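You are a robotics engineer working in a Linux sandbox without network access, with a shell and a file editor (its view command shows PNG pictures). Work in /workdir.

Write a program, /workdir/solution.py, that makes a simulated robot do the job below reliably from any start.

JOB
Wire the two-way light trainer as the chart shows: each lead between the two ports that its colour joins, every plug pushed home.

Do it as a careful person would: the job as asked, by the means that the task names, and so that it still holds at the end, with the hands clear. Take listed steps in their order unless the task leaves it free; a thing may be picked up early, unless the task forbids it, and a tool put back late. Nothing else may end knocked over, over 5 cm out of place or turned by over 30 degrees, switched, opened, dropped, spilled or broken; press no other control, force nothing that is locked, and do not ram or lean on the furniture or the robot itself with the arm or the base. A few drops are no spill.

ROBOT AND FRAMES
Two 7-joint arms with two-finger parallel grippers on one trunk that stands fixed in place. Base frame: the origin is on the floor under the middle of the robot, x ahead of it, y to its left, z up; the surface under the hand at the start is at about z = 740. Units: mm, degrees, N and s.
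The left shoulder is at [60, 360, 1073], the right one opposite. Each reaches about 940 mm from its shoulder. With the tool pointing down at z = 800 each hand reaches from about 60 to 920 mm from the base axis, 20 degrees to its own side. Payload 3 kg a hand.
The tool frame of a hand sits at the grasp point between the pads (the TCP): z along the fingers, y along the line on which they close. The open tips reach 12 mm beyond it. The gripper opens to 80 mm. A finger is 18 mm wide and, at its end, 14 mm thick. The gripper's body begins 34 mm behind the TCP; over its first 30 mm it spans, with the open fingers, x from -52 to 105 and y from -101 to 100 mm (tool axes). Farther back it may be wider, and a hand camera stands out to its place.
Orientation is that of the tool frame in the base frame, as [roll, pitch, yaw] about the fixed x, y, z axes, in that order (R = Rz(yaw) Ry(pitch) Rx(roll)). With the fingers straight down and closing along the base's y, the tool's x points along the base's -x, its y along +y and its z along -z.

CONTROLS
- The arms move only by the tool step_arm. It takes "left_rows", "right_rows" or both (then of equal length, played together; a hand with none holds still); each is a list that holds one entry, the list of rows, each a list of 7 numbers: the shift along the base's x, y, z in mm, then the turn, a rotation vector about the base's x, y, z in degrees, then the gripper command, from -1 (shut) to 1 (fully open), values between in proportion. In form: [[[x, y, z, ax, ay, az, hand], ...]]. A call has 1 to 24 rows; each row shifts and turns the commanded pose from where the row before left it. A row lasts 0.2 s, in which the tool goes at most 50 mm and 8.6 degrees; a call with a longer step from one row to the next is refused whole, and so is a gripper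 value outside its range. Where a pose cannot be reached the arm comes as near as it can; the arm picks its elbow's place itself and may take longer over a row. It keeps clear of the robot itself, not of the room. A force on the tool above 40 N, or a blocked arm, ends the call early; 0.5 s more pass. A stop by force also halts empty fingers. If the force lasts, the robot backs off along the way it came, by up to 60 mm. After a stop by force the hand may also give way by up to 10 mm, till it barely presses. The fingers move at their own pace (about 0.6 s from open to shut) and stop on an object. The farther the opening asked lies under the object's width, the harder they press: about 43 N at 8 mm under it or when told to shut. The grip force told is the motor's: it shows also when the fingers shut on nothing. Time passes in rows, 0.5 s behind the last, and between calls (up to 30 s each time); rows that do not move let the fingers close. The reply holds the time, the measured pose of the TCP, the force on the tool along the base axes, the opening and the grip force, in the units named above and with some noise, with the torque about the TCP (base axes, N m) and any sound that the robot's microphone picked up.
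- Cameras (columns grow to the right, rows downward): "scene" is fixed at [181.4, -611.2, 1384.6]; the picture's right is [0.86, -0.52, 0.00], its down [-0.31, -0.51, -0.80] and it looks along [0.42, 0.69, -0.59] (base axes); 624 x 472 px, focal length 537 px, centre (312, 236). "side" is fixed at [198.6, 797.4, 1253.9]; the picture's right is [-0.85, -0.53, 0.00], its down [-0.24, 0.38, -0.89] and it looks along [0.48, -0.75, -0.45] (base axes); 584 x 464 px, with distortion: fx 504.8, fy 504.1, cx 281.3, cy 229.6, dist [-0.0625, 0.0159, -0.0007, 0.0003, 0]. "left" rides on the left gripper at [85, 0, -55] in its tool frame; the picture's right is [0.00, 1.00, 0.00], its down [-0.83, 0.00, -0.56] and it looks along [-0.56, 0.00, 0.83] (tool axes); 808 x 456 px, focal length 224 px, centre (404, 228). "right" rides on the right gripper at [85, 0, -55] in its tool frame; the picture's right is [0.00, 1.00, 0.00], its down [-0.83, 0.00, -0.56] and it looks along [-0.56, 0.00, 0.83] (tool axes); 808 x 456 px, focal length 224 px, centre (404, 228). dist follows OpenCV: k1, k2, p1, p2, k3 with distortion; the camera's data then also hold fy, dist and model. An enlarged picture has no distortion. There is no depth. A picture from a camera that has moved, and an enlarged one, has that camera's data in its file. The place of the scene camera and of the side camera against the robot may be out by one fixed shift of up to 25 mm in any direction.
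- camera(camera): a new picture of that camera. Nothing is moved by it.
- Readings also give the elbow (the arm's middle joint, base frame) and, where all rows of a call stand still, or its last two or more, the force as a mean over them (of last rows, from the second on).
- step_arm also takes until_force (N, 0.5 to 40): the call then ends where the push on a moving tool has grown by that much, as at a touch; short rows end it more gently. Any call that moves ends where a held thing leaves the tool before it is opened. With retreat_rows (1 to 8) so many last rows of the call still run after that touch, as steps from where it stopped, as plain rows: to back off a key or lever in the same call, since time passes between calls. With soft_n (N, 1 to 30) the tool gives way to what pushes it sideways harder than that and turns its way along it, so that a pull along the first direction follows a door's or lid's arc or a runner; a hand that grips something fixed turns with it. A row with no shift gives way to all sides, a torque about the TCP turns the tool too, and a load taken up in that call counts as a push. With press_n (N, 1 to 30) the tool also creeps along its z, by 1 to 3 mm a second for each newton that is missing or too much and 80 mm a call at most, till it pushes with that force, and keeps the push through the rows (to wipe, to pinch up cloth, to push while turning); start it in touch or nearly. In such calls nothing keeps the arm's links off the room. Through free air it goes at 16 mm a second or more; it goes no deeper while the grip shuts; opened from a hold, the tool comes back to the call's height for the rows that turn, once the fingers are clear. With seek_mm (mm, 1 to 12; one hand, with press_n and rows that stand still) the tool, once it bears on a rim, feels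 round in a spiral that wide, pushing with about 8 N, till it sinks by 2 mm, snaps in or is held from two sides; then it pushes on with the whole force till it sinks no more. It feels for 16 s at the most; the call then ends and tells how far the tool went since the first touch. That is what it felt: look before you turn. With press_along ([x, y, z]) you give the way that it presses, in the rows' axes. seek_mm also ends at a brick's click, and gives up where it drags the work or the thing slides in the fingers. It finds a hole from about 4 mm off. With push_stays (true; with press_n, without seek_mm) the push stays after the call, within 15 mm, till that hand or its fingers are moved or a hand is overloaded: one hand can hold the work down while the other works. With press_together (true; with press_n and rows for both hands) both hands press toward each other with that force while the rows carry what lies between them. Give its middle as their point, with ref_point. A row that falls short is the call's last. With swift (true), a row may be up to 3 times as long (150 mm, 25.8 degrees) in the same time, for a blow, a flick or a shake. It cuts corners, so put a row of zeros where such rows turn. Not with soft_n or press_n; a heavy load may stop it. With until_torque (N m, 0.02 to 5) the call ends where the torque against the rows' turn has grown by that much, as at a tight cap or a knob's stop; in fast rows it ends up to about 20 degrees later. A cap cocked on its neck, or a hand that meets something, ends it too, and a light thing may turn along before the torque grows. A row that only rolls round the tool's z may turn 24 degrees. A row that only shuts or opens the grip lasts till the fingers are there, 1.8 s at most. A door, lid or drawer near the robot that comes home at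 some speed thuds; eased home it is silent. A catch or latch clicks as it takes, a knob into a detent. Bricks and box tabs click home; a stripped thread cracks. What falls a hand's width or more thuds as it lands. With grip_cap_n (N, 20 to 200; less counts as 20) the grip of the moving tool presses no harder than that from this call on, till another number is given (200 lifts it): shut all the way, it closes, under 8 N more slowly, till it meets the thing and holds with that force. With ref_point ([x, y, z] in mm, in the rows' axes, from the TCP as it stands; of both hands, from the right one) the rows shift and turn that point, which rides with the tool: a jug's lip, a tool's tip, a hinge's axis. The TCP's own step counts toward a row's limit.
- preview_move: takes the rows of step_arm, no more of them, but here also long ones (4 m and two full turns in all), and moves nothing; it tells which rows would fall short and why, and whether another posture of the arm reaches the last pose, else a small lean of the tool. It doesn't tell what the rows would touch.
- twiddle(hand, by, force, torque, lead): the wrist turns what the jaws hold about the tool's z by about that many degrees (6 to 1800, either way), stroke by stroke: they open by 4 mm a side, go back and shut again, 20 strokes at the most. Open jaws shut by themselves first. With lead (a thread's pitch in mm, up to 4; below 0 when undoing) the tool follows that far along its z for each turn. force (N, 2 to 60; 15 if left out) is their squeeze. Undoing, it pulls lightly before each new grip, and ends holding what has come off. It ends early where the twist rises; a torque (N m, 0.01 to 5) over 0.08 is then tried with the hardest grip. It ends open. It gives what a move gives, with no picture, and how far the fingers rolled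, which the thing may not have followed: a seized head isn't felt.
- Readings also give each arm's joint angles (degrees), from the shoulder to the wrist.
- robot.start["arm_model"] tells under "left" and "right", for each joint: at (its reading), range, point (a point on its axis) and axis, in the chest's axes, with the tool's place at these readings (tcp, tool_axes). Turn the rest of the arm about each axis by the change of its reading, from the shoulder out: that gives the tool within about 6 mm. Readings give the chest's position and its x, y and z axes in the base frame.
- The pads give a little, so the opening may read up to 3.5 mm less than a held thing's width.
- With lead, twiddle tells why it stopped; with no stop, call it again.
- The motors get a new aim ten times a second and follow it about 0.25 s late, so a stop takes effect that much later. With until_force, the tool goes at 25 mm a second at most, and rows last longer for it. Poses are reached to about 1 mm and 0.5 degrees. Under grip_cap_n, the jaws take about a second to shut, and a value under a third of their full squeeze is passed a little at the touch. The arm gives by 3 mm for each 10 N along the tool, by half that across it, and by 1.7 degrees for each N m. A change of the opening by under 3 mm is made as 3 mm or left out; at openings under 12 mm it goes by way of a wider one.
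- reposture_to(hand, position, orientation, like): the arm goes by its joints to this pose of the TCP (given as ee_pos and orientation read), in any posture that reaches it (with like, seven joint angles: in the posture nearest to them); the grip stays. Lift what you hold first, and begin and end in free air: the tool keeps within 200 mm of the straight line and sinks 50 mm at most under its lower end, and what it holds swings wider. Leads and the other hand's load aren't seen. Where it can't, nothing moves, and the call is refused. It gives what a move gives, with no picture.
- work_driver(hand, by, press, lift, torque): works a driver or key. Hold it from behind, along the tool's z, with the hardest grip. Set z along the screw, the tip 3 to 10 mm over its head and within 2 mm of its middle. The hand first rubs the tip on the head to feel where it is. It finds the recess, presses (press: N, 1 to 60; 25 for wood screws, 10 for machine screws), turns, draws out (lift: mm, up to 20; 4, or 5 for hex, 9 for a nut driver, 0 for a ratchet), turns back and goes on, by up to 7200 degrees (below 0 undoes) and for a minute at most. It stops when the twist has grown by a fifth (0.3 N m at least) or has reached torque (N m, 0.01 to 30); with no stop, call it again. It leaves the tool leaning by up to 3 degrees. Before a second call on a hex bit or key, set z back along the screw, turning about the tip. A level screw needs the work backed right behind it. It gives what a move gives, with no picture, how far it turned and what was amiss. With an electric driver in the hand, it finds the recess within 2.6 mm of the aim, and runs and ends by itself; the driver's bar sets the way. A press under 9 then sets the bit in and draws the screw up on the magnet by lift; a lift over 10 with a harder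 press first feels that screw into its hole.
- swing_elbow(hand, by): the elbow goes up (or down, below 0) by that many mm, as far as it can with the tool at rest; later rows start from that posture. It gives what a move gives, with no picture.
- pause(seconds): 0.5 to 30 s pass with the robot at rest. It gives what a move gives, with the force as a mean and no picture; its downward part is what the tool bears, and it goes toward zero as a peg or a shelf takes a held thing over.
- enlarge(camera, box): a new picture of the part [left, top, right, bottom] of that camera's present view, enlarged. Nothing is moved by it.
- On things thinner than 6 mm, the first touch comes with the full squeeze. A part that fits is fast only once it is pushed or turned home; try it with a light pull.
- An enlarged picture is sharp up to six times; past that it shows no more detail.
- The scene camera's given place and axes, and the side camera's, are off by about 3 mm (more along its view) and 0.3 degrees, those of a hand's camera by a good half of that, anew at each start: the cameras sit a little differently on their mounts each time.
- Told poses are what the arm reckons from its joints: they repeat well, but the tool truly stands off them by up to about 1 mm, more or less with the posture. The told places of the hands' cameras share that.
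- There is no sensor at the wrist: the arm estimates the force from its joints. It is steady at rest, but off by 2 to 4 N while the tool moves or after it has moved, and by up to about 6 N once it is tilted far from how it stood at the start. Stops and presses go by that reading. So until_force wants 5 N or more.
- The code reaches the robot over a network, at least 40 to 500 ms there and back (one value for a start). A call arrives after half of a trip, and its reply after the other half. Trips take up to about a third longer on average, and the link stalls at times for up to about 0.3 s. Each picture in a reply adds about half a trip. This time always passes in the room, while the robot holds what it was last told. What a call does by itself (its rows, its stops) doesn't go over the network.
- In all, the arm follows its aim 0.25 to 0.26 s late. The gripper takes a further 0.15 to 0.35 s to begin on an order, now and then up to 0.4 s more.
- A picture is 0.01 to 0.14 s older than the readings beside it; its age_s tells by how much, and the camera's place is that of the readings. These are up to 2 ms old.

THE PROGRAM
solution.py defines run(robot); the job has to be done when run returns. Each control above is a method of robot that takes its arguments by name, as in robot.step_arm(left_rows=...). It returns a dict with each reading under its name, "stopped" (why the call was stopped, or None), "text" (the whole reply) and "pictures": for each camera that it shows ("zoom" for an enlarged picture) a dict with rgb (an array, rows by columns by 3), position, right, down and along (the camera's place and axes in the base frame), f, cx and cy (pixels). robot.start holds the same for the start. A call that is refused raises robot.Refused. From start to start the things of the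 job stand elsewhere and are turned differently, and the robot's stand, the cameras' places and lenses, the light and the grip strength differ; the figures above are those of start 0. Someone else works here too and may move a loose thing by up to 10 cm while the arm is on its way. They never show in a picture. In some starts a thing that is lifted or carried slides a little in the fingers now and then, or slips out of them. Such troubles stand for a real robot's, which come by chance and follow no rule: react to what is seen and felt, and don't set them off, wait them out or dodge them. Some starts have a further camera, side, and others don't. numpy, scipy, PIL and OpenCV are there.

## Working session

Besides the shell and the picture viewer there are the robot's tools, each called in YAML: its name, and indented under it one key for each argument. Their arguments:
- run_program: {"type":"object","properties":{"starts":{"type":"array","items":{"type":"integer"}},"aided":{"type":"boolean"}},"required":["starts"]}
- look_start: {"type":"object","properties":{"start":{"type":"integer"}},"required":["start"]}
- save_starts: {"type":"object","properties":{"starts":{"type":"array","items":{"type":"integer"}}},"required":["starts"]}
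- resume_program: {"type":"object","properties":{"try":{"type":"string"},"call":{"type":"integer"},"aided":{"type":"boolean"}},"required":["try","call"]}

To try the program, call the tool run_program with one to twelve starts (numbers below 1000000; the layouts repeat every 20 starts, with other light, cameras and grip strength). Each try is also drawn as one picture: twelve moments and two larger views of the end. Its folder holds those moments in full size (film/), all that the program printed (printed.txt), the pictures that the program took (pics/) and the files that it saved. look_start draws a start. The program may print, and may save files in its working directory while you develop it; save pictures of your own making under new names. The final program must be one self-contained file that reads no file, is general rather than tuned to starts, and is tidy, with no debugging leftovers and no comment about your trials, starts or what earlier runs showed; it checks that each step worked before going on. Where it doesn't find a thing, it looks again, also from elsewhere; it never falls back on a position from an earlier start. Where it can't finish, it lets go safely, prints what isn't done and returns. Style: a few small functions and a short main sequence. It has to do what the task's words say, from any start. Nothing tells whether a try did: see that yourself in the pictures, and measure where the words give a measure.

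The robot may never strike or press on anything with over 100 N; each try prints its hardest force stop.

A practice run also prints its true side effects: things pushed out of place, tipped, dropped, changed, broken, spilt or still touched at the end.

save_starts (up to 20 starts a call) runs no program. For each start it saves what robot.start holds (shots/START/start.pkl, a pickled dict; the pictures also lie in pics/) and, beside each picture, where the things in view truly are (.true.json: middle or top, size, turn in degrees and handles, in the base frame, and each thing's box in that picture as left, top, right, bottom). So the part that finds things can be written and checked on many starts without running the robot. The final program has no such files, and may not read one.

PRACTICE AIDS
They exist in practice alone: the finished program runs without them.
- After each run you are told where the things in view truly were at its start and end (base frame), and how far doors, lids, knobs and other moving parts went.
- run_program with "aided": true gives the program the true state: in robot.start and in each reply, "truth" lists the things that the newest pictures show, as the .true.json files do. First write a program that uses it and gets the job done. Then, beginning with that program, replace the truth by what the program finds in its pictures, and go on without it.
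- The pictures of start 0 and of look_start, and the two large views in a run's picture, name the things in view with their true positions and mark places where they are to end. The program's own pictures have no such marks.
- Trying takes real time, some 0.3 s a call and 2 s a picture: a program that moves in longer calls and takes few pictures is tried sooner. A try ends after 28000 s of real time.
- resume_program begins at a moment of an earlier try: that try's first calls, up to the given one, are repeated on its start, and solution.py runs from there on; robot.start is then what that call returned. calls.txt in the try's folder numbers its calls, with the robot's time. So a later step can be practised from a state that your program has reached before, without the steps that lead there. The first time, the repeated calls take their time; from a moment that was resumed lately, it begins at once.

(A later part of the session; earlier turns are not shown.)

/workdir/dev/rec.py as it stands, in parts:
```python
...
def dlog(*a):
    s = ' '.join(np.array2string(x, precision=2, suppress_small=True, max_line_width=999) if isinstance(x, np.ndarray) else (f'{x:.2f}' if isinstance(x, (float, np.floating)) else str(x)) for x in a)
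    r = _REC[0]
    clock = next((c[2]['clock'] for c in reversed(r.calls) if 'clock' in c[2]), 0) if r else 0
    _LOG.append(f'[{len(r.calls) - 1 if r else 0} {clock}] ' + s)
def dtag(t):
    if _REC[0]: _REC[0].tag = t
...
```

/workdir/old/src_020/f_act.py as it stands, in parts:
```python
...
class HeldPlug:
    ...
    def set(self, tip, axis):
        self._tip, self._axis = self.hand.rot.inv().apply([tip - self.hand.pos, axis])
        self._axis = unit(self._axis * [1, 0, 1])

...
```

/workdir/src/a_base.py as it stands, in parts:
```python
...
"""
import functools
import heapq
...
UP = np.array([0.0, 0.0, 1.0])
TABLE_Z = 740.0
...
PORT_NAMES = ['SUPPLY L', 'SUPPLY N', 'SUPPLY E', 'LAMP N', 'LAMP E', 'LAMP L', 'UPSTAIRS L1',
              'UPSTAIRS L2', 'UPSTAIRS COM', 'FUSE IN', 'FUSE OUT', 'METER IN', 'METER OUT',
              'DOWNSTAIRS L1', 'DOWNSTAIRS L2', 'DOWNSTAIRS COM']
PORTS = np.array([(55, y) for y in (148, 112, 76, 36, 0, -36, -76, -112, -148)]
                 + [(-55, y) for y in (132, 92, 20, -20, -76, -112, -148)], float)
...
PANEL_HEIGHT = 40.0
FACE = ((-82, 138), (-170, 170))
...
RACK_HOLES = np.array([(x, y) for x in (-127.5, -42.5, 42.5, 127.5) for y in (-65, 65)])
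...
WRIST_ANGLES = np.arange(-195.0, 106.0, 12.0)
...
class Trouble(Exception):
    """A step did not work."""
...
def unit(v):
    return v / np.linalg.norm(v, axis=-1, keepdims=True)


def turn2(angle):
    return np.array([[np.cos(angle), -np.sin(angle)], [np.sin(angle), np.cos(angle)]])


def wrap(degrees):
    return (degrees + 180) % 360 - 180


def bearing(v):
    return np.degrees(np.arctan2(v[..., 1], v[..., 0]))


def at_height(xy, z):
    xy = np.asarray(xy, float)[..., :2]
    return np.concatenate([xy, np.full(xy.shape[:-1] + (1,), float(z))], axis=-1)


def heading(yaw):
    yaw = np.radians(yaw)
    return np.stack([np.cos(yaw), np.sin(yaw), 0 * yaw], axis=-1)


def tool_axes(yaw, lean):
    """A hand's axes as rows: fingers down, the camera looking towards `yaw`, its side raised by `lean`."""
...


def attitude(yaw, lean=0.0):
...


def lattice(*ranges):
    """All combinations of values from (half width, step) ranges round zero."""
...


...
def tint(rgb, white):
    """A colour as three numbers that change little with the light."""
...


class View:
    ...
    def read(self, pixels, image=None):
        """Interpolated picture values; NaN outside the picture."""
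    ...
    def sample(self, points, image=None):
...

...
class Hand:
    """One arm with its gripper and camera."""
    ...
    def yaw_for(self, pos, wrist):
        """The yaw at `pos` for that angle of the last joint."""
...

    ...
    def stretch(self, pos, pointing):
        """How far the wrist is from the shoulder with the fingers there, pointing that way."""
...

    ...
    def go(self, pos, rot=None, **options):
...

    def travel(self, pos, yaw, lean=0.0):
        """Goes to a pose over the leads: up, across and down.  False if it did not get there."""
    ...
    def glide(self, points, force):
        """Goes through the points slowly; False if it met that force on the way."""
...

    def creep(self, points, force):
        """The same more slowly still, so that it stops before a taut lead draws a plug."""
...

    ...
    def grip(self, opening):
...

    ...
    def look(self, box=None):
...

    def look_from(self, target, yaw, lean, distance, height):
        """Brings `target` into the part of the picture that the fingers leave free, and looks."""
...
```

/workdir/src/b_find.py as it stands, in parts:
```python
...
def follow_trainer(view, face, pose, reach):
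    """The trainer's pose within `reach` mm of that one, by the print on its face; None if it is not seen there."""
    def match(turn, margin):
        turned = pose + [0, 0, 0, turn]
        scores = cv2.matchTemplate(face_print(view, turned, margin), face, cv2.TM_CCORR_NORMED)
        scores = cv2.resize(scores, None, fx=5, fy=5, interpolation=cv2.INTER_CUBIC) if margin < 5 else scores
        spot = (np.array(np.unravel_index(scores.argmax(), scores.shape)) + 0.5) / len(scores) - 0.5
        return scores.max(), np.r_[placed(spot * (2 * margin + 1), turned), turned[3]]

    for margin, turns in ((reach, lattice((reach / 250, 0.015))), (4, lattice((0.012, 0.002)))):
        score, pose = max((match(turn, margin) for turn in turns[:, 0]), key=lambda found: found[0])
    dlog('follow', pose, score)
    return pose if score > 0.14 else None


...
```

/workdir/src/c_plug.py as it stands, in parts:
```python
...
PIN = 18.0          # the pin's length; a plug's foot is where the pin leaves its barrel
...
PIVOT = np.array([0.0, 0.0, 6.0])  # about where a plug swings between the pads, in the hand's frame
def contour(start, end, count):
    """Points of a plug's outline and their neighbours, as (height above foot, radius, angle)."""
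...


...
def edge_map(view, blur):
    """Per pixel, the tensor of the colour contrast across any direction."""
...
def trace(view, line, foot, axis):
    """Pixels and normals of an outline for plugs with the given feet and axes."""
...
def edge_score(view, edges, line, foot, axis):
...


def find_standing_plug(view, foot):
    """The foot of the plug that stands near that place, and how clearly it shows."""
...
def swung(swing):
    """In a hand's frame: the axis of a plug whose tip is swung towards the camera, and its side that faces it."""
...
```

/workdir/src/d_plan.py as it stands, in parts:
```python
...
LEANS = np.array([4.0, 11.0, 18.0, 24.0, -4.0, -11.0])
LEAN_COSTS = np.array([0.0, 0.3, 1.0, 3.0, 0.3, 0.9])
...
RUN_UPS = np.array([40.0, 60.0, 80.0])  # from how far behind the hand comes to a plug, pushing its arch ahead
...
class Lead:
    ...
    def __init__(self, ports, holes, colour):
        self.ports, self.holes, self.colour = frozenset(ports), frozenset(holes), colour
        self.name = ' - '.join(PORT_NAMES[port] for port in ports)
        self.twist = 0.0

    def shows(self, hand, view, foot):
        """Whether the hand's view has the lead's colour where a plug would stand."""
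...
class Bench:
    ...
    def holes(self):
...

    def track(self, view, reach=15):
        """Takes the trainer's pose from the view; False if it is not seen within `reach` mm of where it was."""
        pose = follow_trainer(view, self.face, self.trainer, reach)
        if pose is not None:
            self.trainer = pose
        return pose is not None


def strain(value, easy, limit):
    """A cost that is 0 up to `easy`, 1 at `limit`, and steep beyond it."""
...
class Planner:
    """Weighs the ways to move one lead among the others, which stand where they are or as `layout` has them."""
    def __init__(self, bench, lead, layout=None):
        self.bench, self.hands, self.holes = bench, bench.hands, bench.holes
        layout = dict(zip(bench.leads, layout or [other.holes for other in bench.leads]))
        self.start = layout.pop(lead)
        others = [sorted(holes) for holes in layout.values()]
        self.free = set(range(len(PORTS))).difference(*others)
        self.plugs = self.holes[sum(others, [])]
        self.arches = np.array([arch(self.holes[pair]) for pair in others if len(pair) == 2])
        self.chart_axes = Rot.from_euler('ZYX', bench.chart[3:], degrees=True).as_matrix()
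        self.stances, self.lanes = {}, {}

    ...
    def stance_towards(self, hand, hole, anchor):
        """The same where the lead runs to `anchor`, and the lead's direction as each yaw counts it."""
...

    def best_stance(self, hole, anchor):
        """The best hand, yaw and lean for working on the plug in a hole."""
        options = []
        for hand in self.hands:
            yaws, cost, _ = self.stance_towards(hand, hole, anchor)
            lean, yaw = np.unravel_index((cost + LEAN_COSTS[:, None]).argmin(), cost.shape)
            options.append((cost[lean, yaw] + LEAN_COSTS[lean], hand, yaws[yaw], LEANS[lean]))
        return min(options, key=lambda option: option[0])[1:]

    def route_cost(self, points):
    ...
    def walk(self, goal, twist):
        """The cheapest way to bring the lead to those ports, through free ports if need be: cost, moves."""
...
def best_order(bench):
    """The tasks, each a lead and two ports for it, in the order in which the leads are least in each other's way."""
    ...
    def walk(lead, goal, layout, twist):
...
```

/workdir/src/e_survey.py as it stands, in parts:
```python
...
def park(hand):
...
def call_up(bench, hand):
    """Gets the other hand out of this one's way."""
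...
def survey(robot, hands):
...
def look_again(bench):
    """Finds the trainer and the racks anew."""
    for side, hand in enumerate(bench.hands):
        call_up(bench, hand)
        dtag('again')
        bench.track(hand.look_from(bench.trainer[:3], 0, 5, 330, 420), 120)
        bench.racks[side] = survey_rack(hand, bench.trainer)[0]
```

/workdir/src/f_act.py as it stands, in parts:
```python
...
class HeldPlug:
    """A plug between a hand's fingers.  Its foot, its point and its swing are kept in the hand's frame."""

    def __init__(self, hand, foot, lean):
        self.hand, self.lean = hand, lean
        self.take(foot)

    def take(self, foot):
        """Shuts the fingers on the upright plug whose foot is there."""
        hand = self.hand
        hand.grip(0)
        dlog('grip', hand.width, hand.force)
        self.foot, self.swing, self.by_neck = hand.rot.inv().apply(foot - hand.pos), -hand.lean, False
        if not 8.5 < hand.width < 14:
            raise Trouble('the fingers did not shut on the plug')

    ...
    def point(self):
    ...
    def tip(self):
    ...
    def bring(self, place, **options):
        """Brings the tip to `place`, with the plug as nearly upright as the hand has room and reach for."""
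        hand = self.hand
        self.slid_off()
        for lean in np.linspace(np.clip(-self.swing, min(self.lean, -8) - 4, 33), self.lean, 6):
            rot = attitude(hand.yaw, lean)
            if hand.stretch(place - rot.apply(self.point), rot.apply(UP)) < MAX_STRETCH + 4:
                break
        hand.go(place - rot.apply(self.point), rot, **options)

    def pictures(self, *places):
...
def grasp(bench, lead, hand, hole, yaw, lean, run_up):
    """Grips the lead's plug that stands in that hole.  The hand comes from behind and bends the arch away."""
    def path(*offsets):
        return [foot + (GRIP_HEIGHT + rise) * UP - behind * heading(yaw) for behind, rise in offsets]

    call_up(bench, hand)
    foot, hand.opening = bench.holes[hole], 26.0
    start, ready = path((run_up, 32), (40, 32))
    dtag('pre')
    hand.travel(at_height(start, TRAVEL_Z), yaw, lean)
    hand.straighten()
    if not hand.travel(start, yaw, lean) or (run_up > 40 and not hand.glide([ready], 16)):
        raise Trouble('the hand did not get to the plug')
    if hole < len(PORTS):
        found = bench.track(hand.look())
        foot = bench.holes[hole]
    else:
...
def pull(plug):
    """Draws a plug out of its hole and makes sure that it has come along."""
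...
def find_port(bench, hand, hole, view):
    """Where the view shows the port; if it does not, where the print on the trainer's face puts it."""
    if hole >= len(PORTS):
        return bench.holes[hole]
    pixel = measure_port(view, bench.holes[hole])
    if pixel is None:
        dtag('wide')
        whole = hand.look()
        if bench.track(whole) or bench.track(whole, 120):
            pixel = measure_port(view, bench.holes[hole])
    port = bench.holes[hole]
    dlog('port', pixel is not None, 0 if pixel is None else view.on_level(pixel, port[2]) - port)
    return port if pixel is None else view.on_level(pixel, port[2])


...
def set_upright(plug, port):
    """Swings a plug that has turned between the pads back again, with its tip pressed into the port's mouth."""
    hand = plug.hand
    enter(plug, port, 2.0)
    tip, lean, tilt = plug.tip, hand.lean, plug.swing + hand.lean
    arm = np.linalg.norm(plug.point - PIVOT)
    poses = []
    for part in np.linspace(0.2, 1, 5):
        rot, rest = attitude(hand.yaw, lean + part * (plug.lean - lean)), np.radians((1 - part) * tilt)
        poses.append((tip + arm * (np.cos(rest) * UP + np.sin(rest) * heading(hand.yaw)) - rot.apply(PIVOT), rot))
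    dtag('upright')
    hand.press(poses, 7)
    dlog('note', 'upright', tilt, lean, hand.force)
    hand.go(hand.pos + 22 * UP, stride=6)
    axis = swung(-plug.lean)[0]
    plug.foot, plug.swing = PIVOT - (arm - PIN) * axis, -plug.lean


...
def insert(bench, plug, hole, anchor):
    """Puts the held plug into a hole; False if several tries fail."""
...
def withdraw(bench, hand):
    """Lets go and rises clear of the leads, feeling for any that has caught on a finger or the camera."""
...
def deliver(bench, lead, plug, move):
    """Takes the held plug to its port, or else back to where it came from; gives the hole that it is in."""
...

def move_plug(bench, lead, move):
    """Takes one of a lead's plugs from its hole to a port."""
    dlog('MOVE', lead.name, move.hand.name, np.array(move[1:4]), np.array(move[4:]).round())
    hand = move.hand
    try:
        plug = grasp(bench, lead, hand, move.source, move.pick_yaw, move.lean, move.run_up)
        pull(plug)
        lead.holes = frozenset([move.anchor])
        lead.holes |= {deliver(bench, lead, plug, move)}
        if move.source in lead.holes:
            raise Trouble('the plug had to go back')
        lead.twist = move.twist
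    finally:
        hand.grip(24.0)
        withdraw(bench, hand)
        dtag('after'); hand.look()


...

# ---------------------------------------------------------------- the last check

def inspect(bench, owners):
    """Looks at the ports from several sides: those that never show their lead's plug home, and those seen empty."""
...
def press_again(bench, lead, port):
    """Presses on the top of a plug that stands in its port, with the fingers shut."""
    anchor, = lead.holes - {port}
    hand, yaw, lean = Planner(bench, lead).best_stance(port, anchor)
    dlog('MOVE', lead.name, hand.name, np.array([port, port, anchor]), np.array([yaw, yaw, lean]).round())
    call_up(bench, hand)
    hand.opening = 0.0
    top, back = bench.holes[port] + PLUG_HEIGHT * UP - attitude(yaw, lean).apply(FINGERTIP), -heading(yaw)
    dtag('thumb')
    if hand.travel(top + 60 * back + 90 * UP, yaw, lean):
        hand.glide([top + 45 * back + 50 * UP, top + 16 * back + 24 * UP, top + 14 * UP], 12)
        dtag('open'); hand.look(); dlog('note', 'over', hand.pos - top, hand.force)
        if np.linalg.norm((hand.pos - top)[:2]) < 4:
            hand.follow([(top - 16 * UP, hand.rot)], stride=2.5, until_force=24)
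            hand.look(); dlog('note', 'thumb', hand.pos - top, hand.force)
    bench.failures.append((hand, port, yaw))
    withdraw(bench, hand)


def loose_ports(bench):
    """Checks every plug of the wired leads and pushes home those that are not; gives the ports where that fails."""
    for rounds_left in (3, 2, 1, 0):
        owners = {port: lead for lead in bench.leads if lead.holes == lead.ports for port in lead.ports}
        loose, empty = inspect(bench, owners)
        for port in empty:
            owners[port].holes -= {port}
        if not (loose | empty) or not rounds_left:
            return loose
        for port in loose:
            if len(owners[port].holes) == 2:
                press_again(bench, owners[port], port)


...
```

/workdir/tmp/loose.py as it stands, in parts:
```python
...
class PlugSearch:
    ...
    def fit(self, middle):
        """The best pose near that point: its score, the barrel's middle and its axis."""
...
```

View /workdir/tmp/a.jpg

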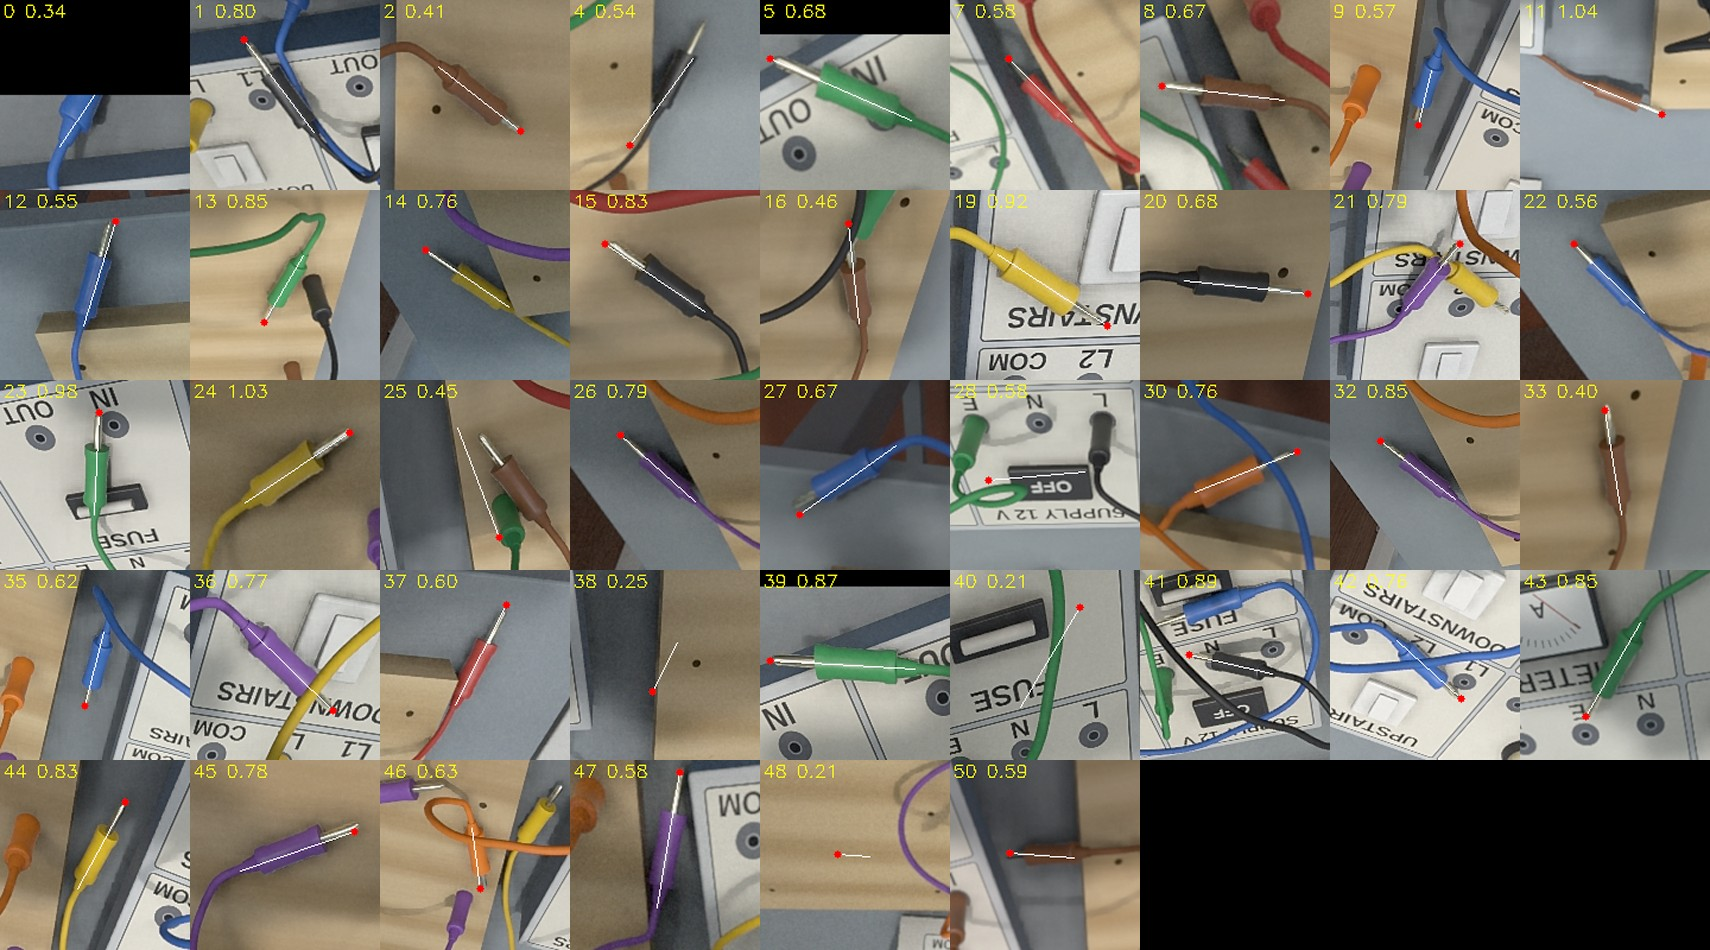

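```bash
cd /workdir && python3 - <<'E'
import re
def sub(f,a,b,n=1):
    s=open(f).read(); assert s.count(a)>=1,(f,a); open(f,'w').write(s.replace(a,b) if n==0 else s.replace(a,b,n))
# ---- finder
open('src/c_plug.py','a').write('''

# ---------------------------------------------------------------- a plug in any pose

BODY_LINE = np.concatenate([contour((2, 3, 90), (30, 3, 90), 6), contour((33, 0.5, 90), (45, 0.5, 90), 2)], axis=1)
BESIDE_LINE = np.concatenate([contour((0, 8.5, 90), (32, 8.5, 90), 5), contour((35, 6, 90), (47, 5, 90), 2),
                              contour((-3, 2, 90), (-9, 2, 90), 2)], axis=1)
WHOLE_LINE = np.concatenate([contour((0, 6, 90), (31, 5.6, 90), 8), contour((-16, 2, 90), (-3, 2, 90), 3)], axis=1)
MIDDLE = 16.0                              # the barrel's middle above the foot
WOOD_GLOW = np.array([0.11, 0.15, -0.16])  # a standing plug's tint less that of a lying one


def likeness(view, white, colour):
    """Per pixel, from 0 to 1, how much it looks like a lying plug of that tint."""
    seen = tint(cv2.GaussianBlur(view.rgb, (0, 0), 1), white)
    apart = [(seen - (colour - WOOD_GLOW) * [part, part, 1]) / [0.22, 0.19, 0.35] for part in (0.85, 1.1, 1.35)]
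    return np.exp(-0.5 * np.square(apart).sum(axis=-1).min(axis=0)).astype(np.float32)


class PlugSearch:
    """Finds a plug of some tint, however it lies, in views from several sides."""

    def __init__(self, views, white, colour):
        self.views = views
        self.likes = [likeness(view, white, colour) for view in views]
        self.edges = [edge_map(view, 1.2) for view in views]

    def score(self, middle, axis):
        foot, scores = middle - MIDDLE * axis, []
        for view, like, edges in zip(self.views, self.likes, self.edges):
            body, beside = (np.nan_to_num(view.read(trace(view, line, foot, axis)[0], like)).mean(axis=-1)
                            for line in (BODY_LINE, BESIDE_LINE))
            scores.append(body * (0.6 + edge_score(view, edges, WHOLE_LINE, foot, axis)) - 0.8 * beside)
        return np.mean(scores, axis=0)

    def best(self, middles, axes):
        middles, axes = (part.reshape(-1, 3) for part in np.broadcast_arrays(middles, unit(axes)))
        scores = self.score(middles, axes)
        return scores.max(), middles[scores.argmax()], axes[scores.argmax()]

    def refine(self, middle, axis):
        for step in (2.0, 1.0, 0.5):
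            _, middle, axis = self.best(middle + lattice(*[(2 * step, step)] * 3), axis)
            score, middle, axis = self.best(middle, axis + lattice(*[(0.12 * step, 0.06 * step)] * 3))
        return score, middle, axis

    def find(self, near, reach, allowed):
        """The best allowed pose within `reach` of a point: its score, the barrel's middle, and its axis."""
        grid = np.mgrid[-reach:reach:3, -reach:reach:3, 4:70:3].transpose(1, 2, 3, 0) + at_height(near, TABLE_Z)
        barrels = [ndimage.minimum_filter(like - ndimage.grey_opening(like, 35), 7) for like in self.likes]
        solid = sum(np.sqrt(np.nan_to_num(view.sample(grid, image))) for view, image in zip(self.views, barrels))
        solid = ndimage.gaussian_filter(solid, 1) * allowed(grid)
        peaks = np.argsort(-solid * (solid == ndimage.maximum_filter(solid, 7)), axis=None)[:10]
        axes = lattice(*[(1, 0.25)] * 3)
        axes = unit(axes[(np.abs(axes).max(axis=1) == 1) & (axes[:, 2] > -0.6)])
        fits = []
        for peak in grid.reshape(-1, 3)[peaks]:
            _, middle, axis = self.best(peak + np.arange(-12, 13, 4)[:, None, None] * axes, axes)
            fits += [self.refine(middle, axis), self.refine(middle, -axis)]
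        return max(((score * allowed(middle), middle, axis) for score, middle, axis in fits), key=lambda fit: fit[0])
''')
# ---- tracking
sub('src/b_find.py','''"""The trainer's pose within `reach` mm of that one, by the print on its face; None if it is not seen there."""''','''"""The trainer's likeliest pose within `reach` mm of that one, by the print on its face: score, pose."""''')
sub('src/b_find.py',"    return pose if score > 0.14 else None","    return score, pose")
sub('src/d_plan.py','''    def track(self, view, reach=15):
        """Takes the trainer's pose from the view; False if it is not seen within `reach` mm of where it was."""
        pose = follow_trainer(view, self.face, self.trainer, reach)
        if pose is not None:
            self.trainer = pose
        return pose is not None
''','''    def track(self, view):
        """Takes the trainer's pose from the view, even if it has been moved; False if it is not seen."""
        score, pose = follow_trainer(view, self.face, self.trainer, 15)
        if score < 0.25:
            far_score, far_pose = follow_trainer(view, self.face, self.trainer, 120)
            if far_score > max(1.3 * score, 0.18):
                score, pose = far_score, far_pose
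        if score > 0.14:
            self.trainer = pose
        return score > 0.14
''')
sub('src/e_survey.py',"bench.track(hand.look_from(bench.trainer[:3], 0, 5, 330, 420), 120)","bench.track(hand.look_from(bench.trainer[:3], 0, 5, 330, 420))")
sub('src/f_act.py','''        whole = hand.look()
        if bench.track(whole) or bench.track(whole, 120):
''','''        if bench.track(hand.look()):
''')
# ---- planner
sub('src/d_plan.py','''        self.twist = 0.0
''','''        self.twist = 0.0
        self.lost = None  # about where its last plug left a hole or the fingers
''')
sub('src/d_plan.py','''    def best_stance(self, hole, anchor):
        """The best hand, yaw and lean for working on the plug in a hole."""
        options = []
        for hand in self.hands:
            yaws, cost, _ = self.stance_towards(hand, hole, anchor)
            lean, yaw = np.unravel_index((cost + LEAN_COSTS[:, None]).argmin(), cost.shape)
            options.append((cost[lean, yaw] + LEAN_COSTS[lean], hand, yaws[yaw], LEANS[lean]))
        return min(options, key=lambda option: option[0])[1:]
''','''    def best_stance(self, hand, hole, anchor):
        """The cost, yaw and lean of the hand's best stance at a hole."""
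        yaws, cost, _ = self.stance_towards(hand, hole, anchor)
        lean, yaw = np.unravel_index((cost + LEAN_COSTS[:, None]).argmin(), cost.shape)
        return cost[lean, yaw] + LEAN_COSTS[lean], yaws[yaw], LEANS[lean]

    def rack_rows(self):
        """The free rows of the racks: what it costs to stand a lead in each, its hand, its inner and its outer hole."""
        for (side, hand), row in itertools.product(enumerate(self.hands), range(len(RACK_HOLES) // 2)):
            first = len(PORTS) + side * len(RACK_HOLES) + 2 * row
            inner, outer = first + side, first + 1 - side
            if not {inner, outer} & self.taken:
                pointing = tool_axes(bearing(self.holes[inner] - self.holes[outer]), LOWEST_LEAN)[2]
                cost = strain(hand.stretch(self.holes[outer] + 40 * UP, pointing), 690, 760) + 2 * (row == 0)
                cost += self.best_stance(hand, inner, outer)[0] + self.best_stance(hand, outer, inner)[0]
                yield cost, hand, inner, outer
''')
sub('src/d_plan.py','''        self.free = set(range(len(PORTS))).difference(*others)
        self.plugs = self.holes[sum(others, [])]
''','''        self.taken = set().union(*others)
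        self.free = set(range(len(PORTS))) - self.taken
        self.plugs = self.holes[sorted(self.taken)]
''')
sub('src/d_plan.py',"NOSE =","LOWEST_LEAN = -40.0  # at a rack's outer hole, where the camera hangs beside the rack\nNOSE =")
# ---- held plug
f='src/f_act.py'
sub(f,'''    def __init__(self, hand, foot, lean):
        self.hand, self.lean = hand, lean
        self.take(foot)

    def take(self, foot):
        """Shuts the fingers on the upright plug whose foot is there."""''','''    def __init__(self, hand, foot, lean, tilt=0.0):
        self.hand, self.lean, self.lowest_lean = hand, lean, min(lean, -8) - 4
        self.take(foot, tilt)

    def take(self, foot, tilt=0.0):
        """Shuts the fingers on the plug whose foot is there."""''')
sub(f,"foot - hand.pos), -hand.lean, False","foot - hand.pos), tilt - hand.lean, False")
sub(f,"np.clip(-self.swing, min(self.lean, -8) - 4, 33)","np.clip(-self.swing, self.lowest_lean, 33)")
sub(f,'''    arm = np.linalg.norm(plug.point - PIVOT)
''','''    axis = swung(plug.swing)[0]
    arm = (PIVOT - plug.point) @ axis
    pivot = plug.point + arm * axis
''')
sub(f,"heading(hand.yaw)) - rot.apply(PIVOT), rot))","heading(hand.yaw)) - rot.apply(pivot), rot))")
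sub(f,'''    axis = swung(-plug.lean)[0]
    plug.foot, plug.swing = PIVOT - (arm - PIN) * axis, -plug.lean
''','''    plug.foot, plug.swing = pivot - (arm - PIN) * swung(-plug.lean)[0], -plug.lean
''')
s=open(f).read()
i=s.index("def move_plug"); j=s.index("# ---------------------------------------------------------------- the last check")
k=s.index("def loose_ports")
tail=s[j:k]
tail=tail.replace('''    hand, yaw, lean = Planner(bench, lead).best_stance(port, anchor)
''','''    planner = Planner(bench, lead)
    hand = min(bench.hands, key=lambda hand: planner.best_stance(hand, port, anchor))
    _, yaw, lean = planner.best_stance(hand, port, anchor)
''')
open(f,'w').write(s[:i]+'''@contextlib.contextmanager
def working(bench, lead, hand):
    """Whatever happens to a lead's plug in there, the hand lets go and gets clear afterwards."""
    try:
        yield
    finally:
        lead.lost = hand.pos
        hand.grip(24.0 if hand.width > 1 else 50.0)
        withdraw(bench, hand)
        dtag('after'); hand.look()


def move_plug(bench, lead, move):
    """Takes one of a lead's plugs from its hole to a port."""
    dlog('MOVE', lead.name, move.hand.name, np.array(move[1:4]), np.array(move[4:]).round())
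    with working(bench, lead, move.hand):
        plug = grasp(bench, lead, move.hand, move.source, move.pick_yaw, move.lean, move.run_up)
        pull(plug)
        lead.holes = frozenset([move.anchor])
        lead.holes |= {deliver(bench, lead, plug, move)}
        if move.source in lead.holes:
            raise Trouble('the plug had to go back')
        lead.twist = move.twist
''')
open('src/g_fetch.py','w').write('''

# ---------------------------------------------------------------- getting a fallen plug back

DANGLE_Z = 1090.0  # a hand at this height lifts a whole lead clear of the others
SIDES = ((0, -15), (-60, -15), (60, -15), (-120, 0))  # wrist angles and leans for looking at a place from all round


def nearest_hand(bench, place):
    return min(bench.hands, key=lambda hand: np.linalg.norm(place - hand.shoulder))


def stands_in(bench, lead, hole):
    """Whether one of the lead's plugs is seen standing in that hole."""
    foot = bench.holes[hole]
    hand = nearest_hand(bench, foot)
    call_up(bench, hand)
    for wrist, lean in SIDES:
        dtag('stands')
        view = hand.look_from(foot + MIDDLE * UP, hand.yaw_for(foot, wrist), lean - 8, 250, 110)
        seen, quality = find_standing_plug(view, foot)
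        dlog('note', 'stands', hole, quality, lead.shows(hand, view, seen))
        if quality > 0.42 and lead.shows(hand, view, seen):
            return True
    return False


def find_fallen(bench, lead, near, reach):
    """The middle and the axis of a plug of that lead which lies within `reach` of a point."""
    def allowed(points):
        on_face = (points[..., :2] - bench.trainer[:2]) @ turn2(bench.trainer[3])
        over_face = ((on_face > np.min(FACE, axis=1)) & (on_face < np.max(FACE, axis=1))).all(axis=-1)
        free = [np.linalg.norm(points - bench.holes[hole] - 22 * UP, axis=-1) > 22 for hole in lead.holes]
        return np.all(free + [points[..., 2] > TABLE_Z + over_face * PANEL_HEIGHT, on_face[..., 0] < 210], axis=0)

    hand = nearest_hand(bench, near)
    call_up(bench, hand)
    dtag('search')
    for reach, least in ((reach, 0.2), (30, 0.35)):
        near = at_height(near, bench.racks[0][2])
        views = [hand.look_from(near, hand.yaw_for(near, wrist), lean, 280, 1.2 * reach + 160) for wrist, lean in SIDES]
        score, near, axis = PlugSearch(views, hand.white, lead.colour).find(near, reach, allowed)
        dlog('note', 'found', score, near, axis)
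        if score < least:
            raise Trouble('the fallen plug was not found')
    return near, axis


def lay_out(bench, lead):
    """Takes a lead by its standing plug to a rack and drags it out along a free row, where the other can be got at."""
    (hole,), planner = lead.holes, Planner(bench, lead)
    towards = min(set(range(len(bench.holes))) - {hole}, key=lambda other: np.linalg.norm(bench.holes[other] - lead.lost))
    _, hand, inner, outer = min(planner.rack_rows(), key=lambda row: row[0] + planner.best_stance(row[1], hole, towards)[0])
    _, yaw, lean = planner.best_stance(hand, hole, towards)
    dlog('MOVE', lead.name, hand.name, np.array([hole, inner, outer]), np.array([yaw, 0, lean]).round())
    with working(bench, lead, hand):
        plug = grasp(bench, lead, hand, hole, yaw, lean, RUN_UPS[-1])
        pull(plug)
        lead.holes = frozenset()
        dtag('dangle')
        if not hand.glide([at_height(hand.pos, DANGLE_Z)], 12):
            dlog('note', 'dangle stopped', hand.pos, hand.force)
        hand.look()
        _, yaw, plug.lean = planner.best_stance(hand, inner, outer)
        start, outward = bench.holes[inner], unit(bench.holes[outer] - bench.holes[inner])
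        hand.travel(at_height(start + 90 * outward, DANGLE_Z), yaw, plug.lean)
        hand.look()
        for out, up in ((90, 190), (50, 125), (0, 70)):
            hand.glide([start + out * outward + up * UP], 12)
            hand.look()
        if not insert(bench, plug, inner, outer):
            raise Trouble('the plug did not go into the rack')
        lead.holes = frozenset([inner])
    lead.lost = bench.holes[outer] + 20 * outward
    return hand, outer


def pick_up(hand, middle, axis):
    """Grips a lying plug, with the fingers leaning towards its tip."""
    tilt = np.degrees(np.arccos(axis[2]))
    yaw = hand.yaw_for(middle, np.mean(WRIST_ANGLES))
    yaw, lean, hand.opening = yaw + wrap(bearing(axis) - yaw), min(tilt, 24), 32.0
    goal = middle + 2 * axis - attitude(yaw, lean).apply(PIVOT + [0, 0, 1])
    dtag('pick')
    if not hand.travel(goal + 110 * UP, yaw, lean):
        raise Trouble('the hand did not get to the fallen plug')
    hand.glide([goal + 14 * UP], 12)
    hand.look()
    if not hand.creep([goal], 6):
        hand.go(hand.pos + 1.5 * UP)
    hand.look(); dlog('note', 'picked', tilt, hand.pos - goal, hand.force)
    return HeldPlug(hand, middle - MIDDLE * axis, LEANS[0], tilt)


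def stand_up(bench, plug, hole, anchor):
    """Takes a plug that lies across the fingers to a rack's outer hole, swings it upright there and puts it in."""
    hand, port, plug.lowest_lean = plug.hand, bench.holes[hole], LOWEST_LEAN
    yaw = hand.yaw_for(port, np.mean(WRIST_ANGLES))
    yaw += wrap(bearing(bench.holes[anchor] - port) - yaw)
    dtag('stand')
    hand.go(hand.pos + 45 * UP, stride=8)
    hand.look(plug.box)
    hand.go(port + 75 * UP, attitude(yaw, 0), stride=12)
    plug.pictures(port + 25 * UP, port + 8 * UP)
    set_upright(plug, port + 2 * heading(yaw))
    return insert(bench, plug, hole, anchor)


def fetch(bench, lead):
    """Stands a lead that has lost a plug, or both, in a row of a rack again."""
    while len(lead.holes) < 2:
        if lead.holes:
            hand, outer = lay_out(bench, lead)
            (inner,), (middle, axis) = lead.holes, find_fallen(bench, lead, lead.lost, 110)
        else:
            middle, axis = find_fallen(bench, lead, lead.lost, 220)
            _, hand, inner, outer = min(Planner(bench, lead).rack_rows(),
                                        key=lambda row: row[0] + 20 * (row[1] is not nearest_hand(bench, middle)))
        dlog('MOVE', lead.name, hand.name, np.array([outer, outer, inner]), np.zeros(3))
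        with working(bench, lead, hand):
            plug = pick_up(hand, middle, axis)
            if not lead.holes:
                hand.glide([at_height(hand.pos, DANGLE_Z)], 12)
                hand.travel(at_height(bench.holes[outer], DANGLE_Z), hand.yaw)
            if not stand_up(bench, plug, outer, inner):
                raise Trouble('the fallen plug did not go into the rack')
            lead.holes, lead.twist = lead.holes | {outer}, 0.0
''')
open('src/h_job.py','w').write('''

# ---------------------------------------------------------------- the job

def wire(bench, lead, goal):
    """Walks a lead to those ports.  Where a step fails, it looks again and plans anew."""
    for _ in range(7):
        try:
            fetch(bench, lead)
            for move in Planner(bench, lead).walk(goal, lead.twist)[1]:
                move_plug(bench, lead, move)
            return
        except Trouble as trouble:
            print('%s: %s' % (lead.name, trouble))
            dlog('note', 'trouble', trouble)
            look_again(bench)
            lead.holes = frozenset(hole for hole in lead.holes if stands_in(bench, lead, hole))


'''+tail.split('\n',2)[2]+'''def finish(bench):
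    """Checks every plug and mends what is amiss; gives what is still not done in the end."""
    for rounds_left in (3, 2, 1, 0):
        owners = {port: lead for lead in bench.leads if lead.holes == lead.ports for port in lead.ports}
        loose, empty = inspect(bench, owners)
        for port in empty:
            owners[port].holes, owners[port].lost = owners[port].holes - {port}, bench.holes[port]
        unwired = [lead for lead in bench.leads if lead.holes != lead.ports]
        if not (loose or unwired) or not rounds_left:
            return (['the plug in %s is not seen home' % PORT_NAMES[port] for port in loose]
                    + [lead.name + ' is not wired' for lead in unwired])
        for port in loose:
            if owners[port] not in unwired:
                press_again(bench, owners[port], port)
        for lead in unwired:
            wire(bench, lead, lead.ports)


def run(robot):
    hands = [Hand(robot, 'left'), Hand(robot, 'right')]
    try:
        bench = survey(robot, hands)
        for lead, goal in best_order(bench):
            wire(bench, lead, goal)
        undone = finish(bench)
        for hand in hands:
            park(hand)
    except (Trouble, Snagged) as trouble:
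        undone = [str(trouble)]
    print('Not done: ' + '; '.join(undone) if undone else 'Done: every lead is in its ports.')
''')
sub('src/a_base.py',"import functools","import contextlib\nimport functools")
sub(f,'''    call_up(bench, hand)
    foot, hand.opening = bench.holes[hole], 26.0
''','''    call_up(bench, hand)
    bench.failures.append((hand, hole, yaw))  # till it has worked
    foot, hand.opening = bench.holes[hole], 26.0
''')
E
grep -n "failures" src/*.py; rm tmp/loose.py; cat dev/fake.py
```

```text
src/d_plan.py:42:        self.failures = []  # hand, hole and yaw of each stance that did not work
src/d_plan.py:136:            for failed_hand, failed_hole, yaw in self.bench.failures:
src/f_act.py:90:    bench.failures.append((hand, hole, yaw))  # till it has worked
src/f_act.py:106:    if not found and not any(failed == hole for _, failed, _ in bench.failures):
src/f_act.py:309:        bench.failures.append((hand, move.target, hand.yaw))
src/h_job.py:61:    bench.failures.append((hand, port, yaw))
# smoke test: names only
import sys,ast,builtins
t=ast.parse(open('/workdir/solution.py').read()); D=set(dir(builtins))
for n in ast.walk(t):
    if isinstance(n,(ast.FunctionDef,ast.ClassDef)): D.add(n.name)
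    elif isinstance(n,ast.Name) and isinstance(n.ctx,ast.Store): D.add(n.id)
    elif isinstance(n,ast.arg): D.add(n.arg)
    elif isinstance(n,ast.alias): D.add((n.asname or n.name).split('.')[0])
    elif isinstance(n,ast.ExceptHandler) and n.name: D.add(n.name)
print('undefined',{n.id for n in ast.walk(t) if isinstance(n,ast.Name) and n.id not in D})
A={n.attr for n in ast.walk(t) if isinstance(n,ast.Attribute) and isinstance(n.ctx,ast.Store)}|D
print('attrs',{n.attr for n in ast.walk(t) if isinstance(n,ast.Attribute) and isinstance(n.value,ast.Name) and n.value.id in('plug','hand','bench','lead','self','view','fit') and n.attr not in A})
U={n.id for n in ast.walk(t) if isinstance(n,ast.Name) and isinstance(n.ctx,ast.Load)}|{n.attr for n in ast.walk(t) if isinstance(n,ast.Attribute) and isinstance(n.ctx,ast.Load)}
print('unused',{n.name for n in ast.walk(t) if isinstance(n,(ast.FunctionDef,ast.ClassDef)) and n.name not in U and n.name[0]!='_'}|{x.id for n in t.body if isinstance(n,ast.Assign) for x in n.targets if isinstance(x,ast.Name) and x.id not in U})
```

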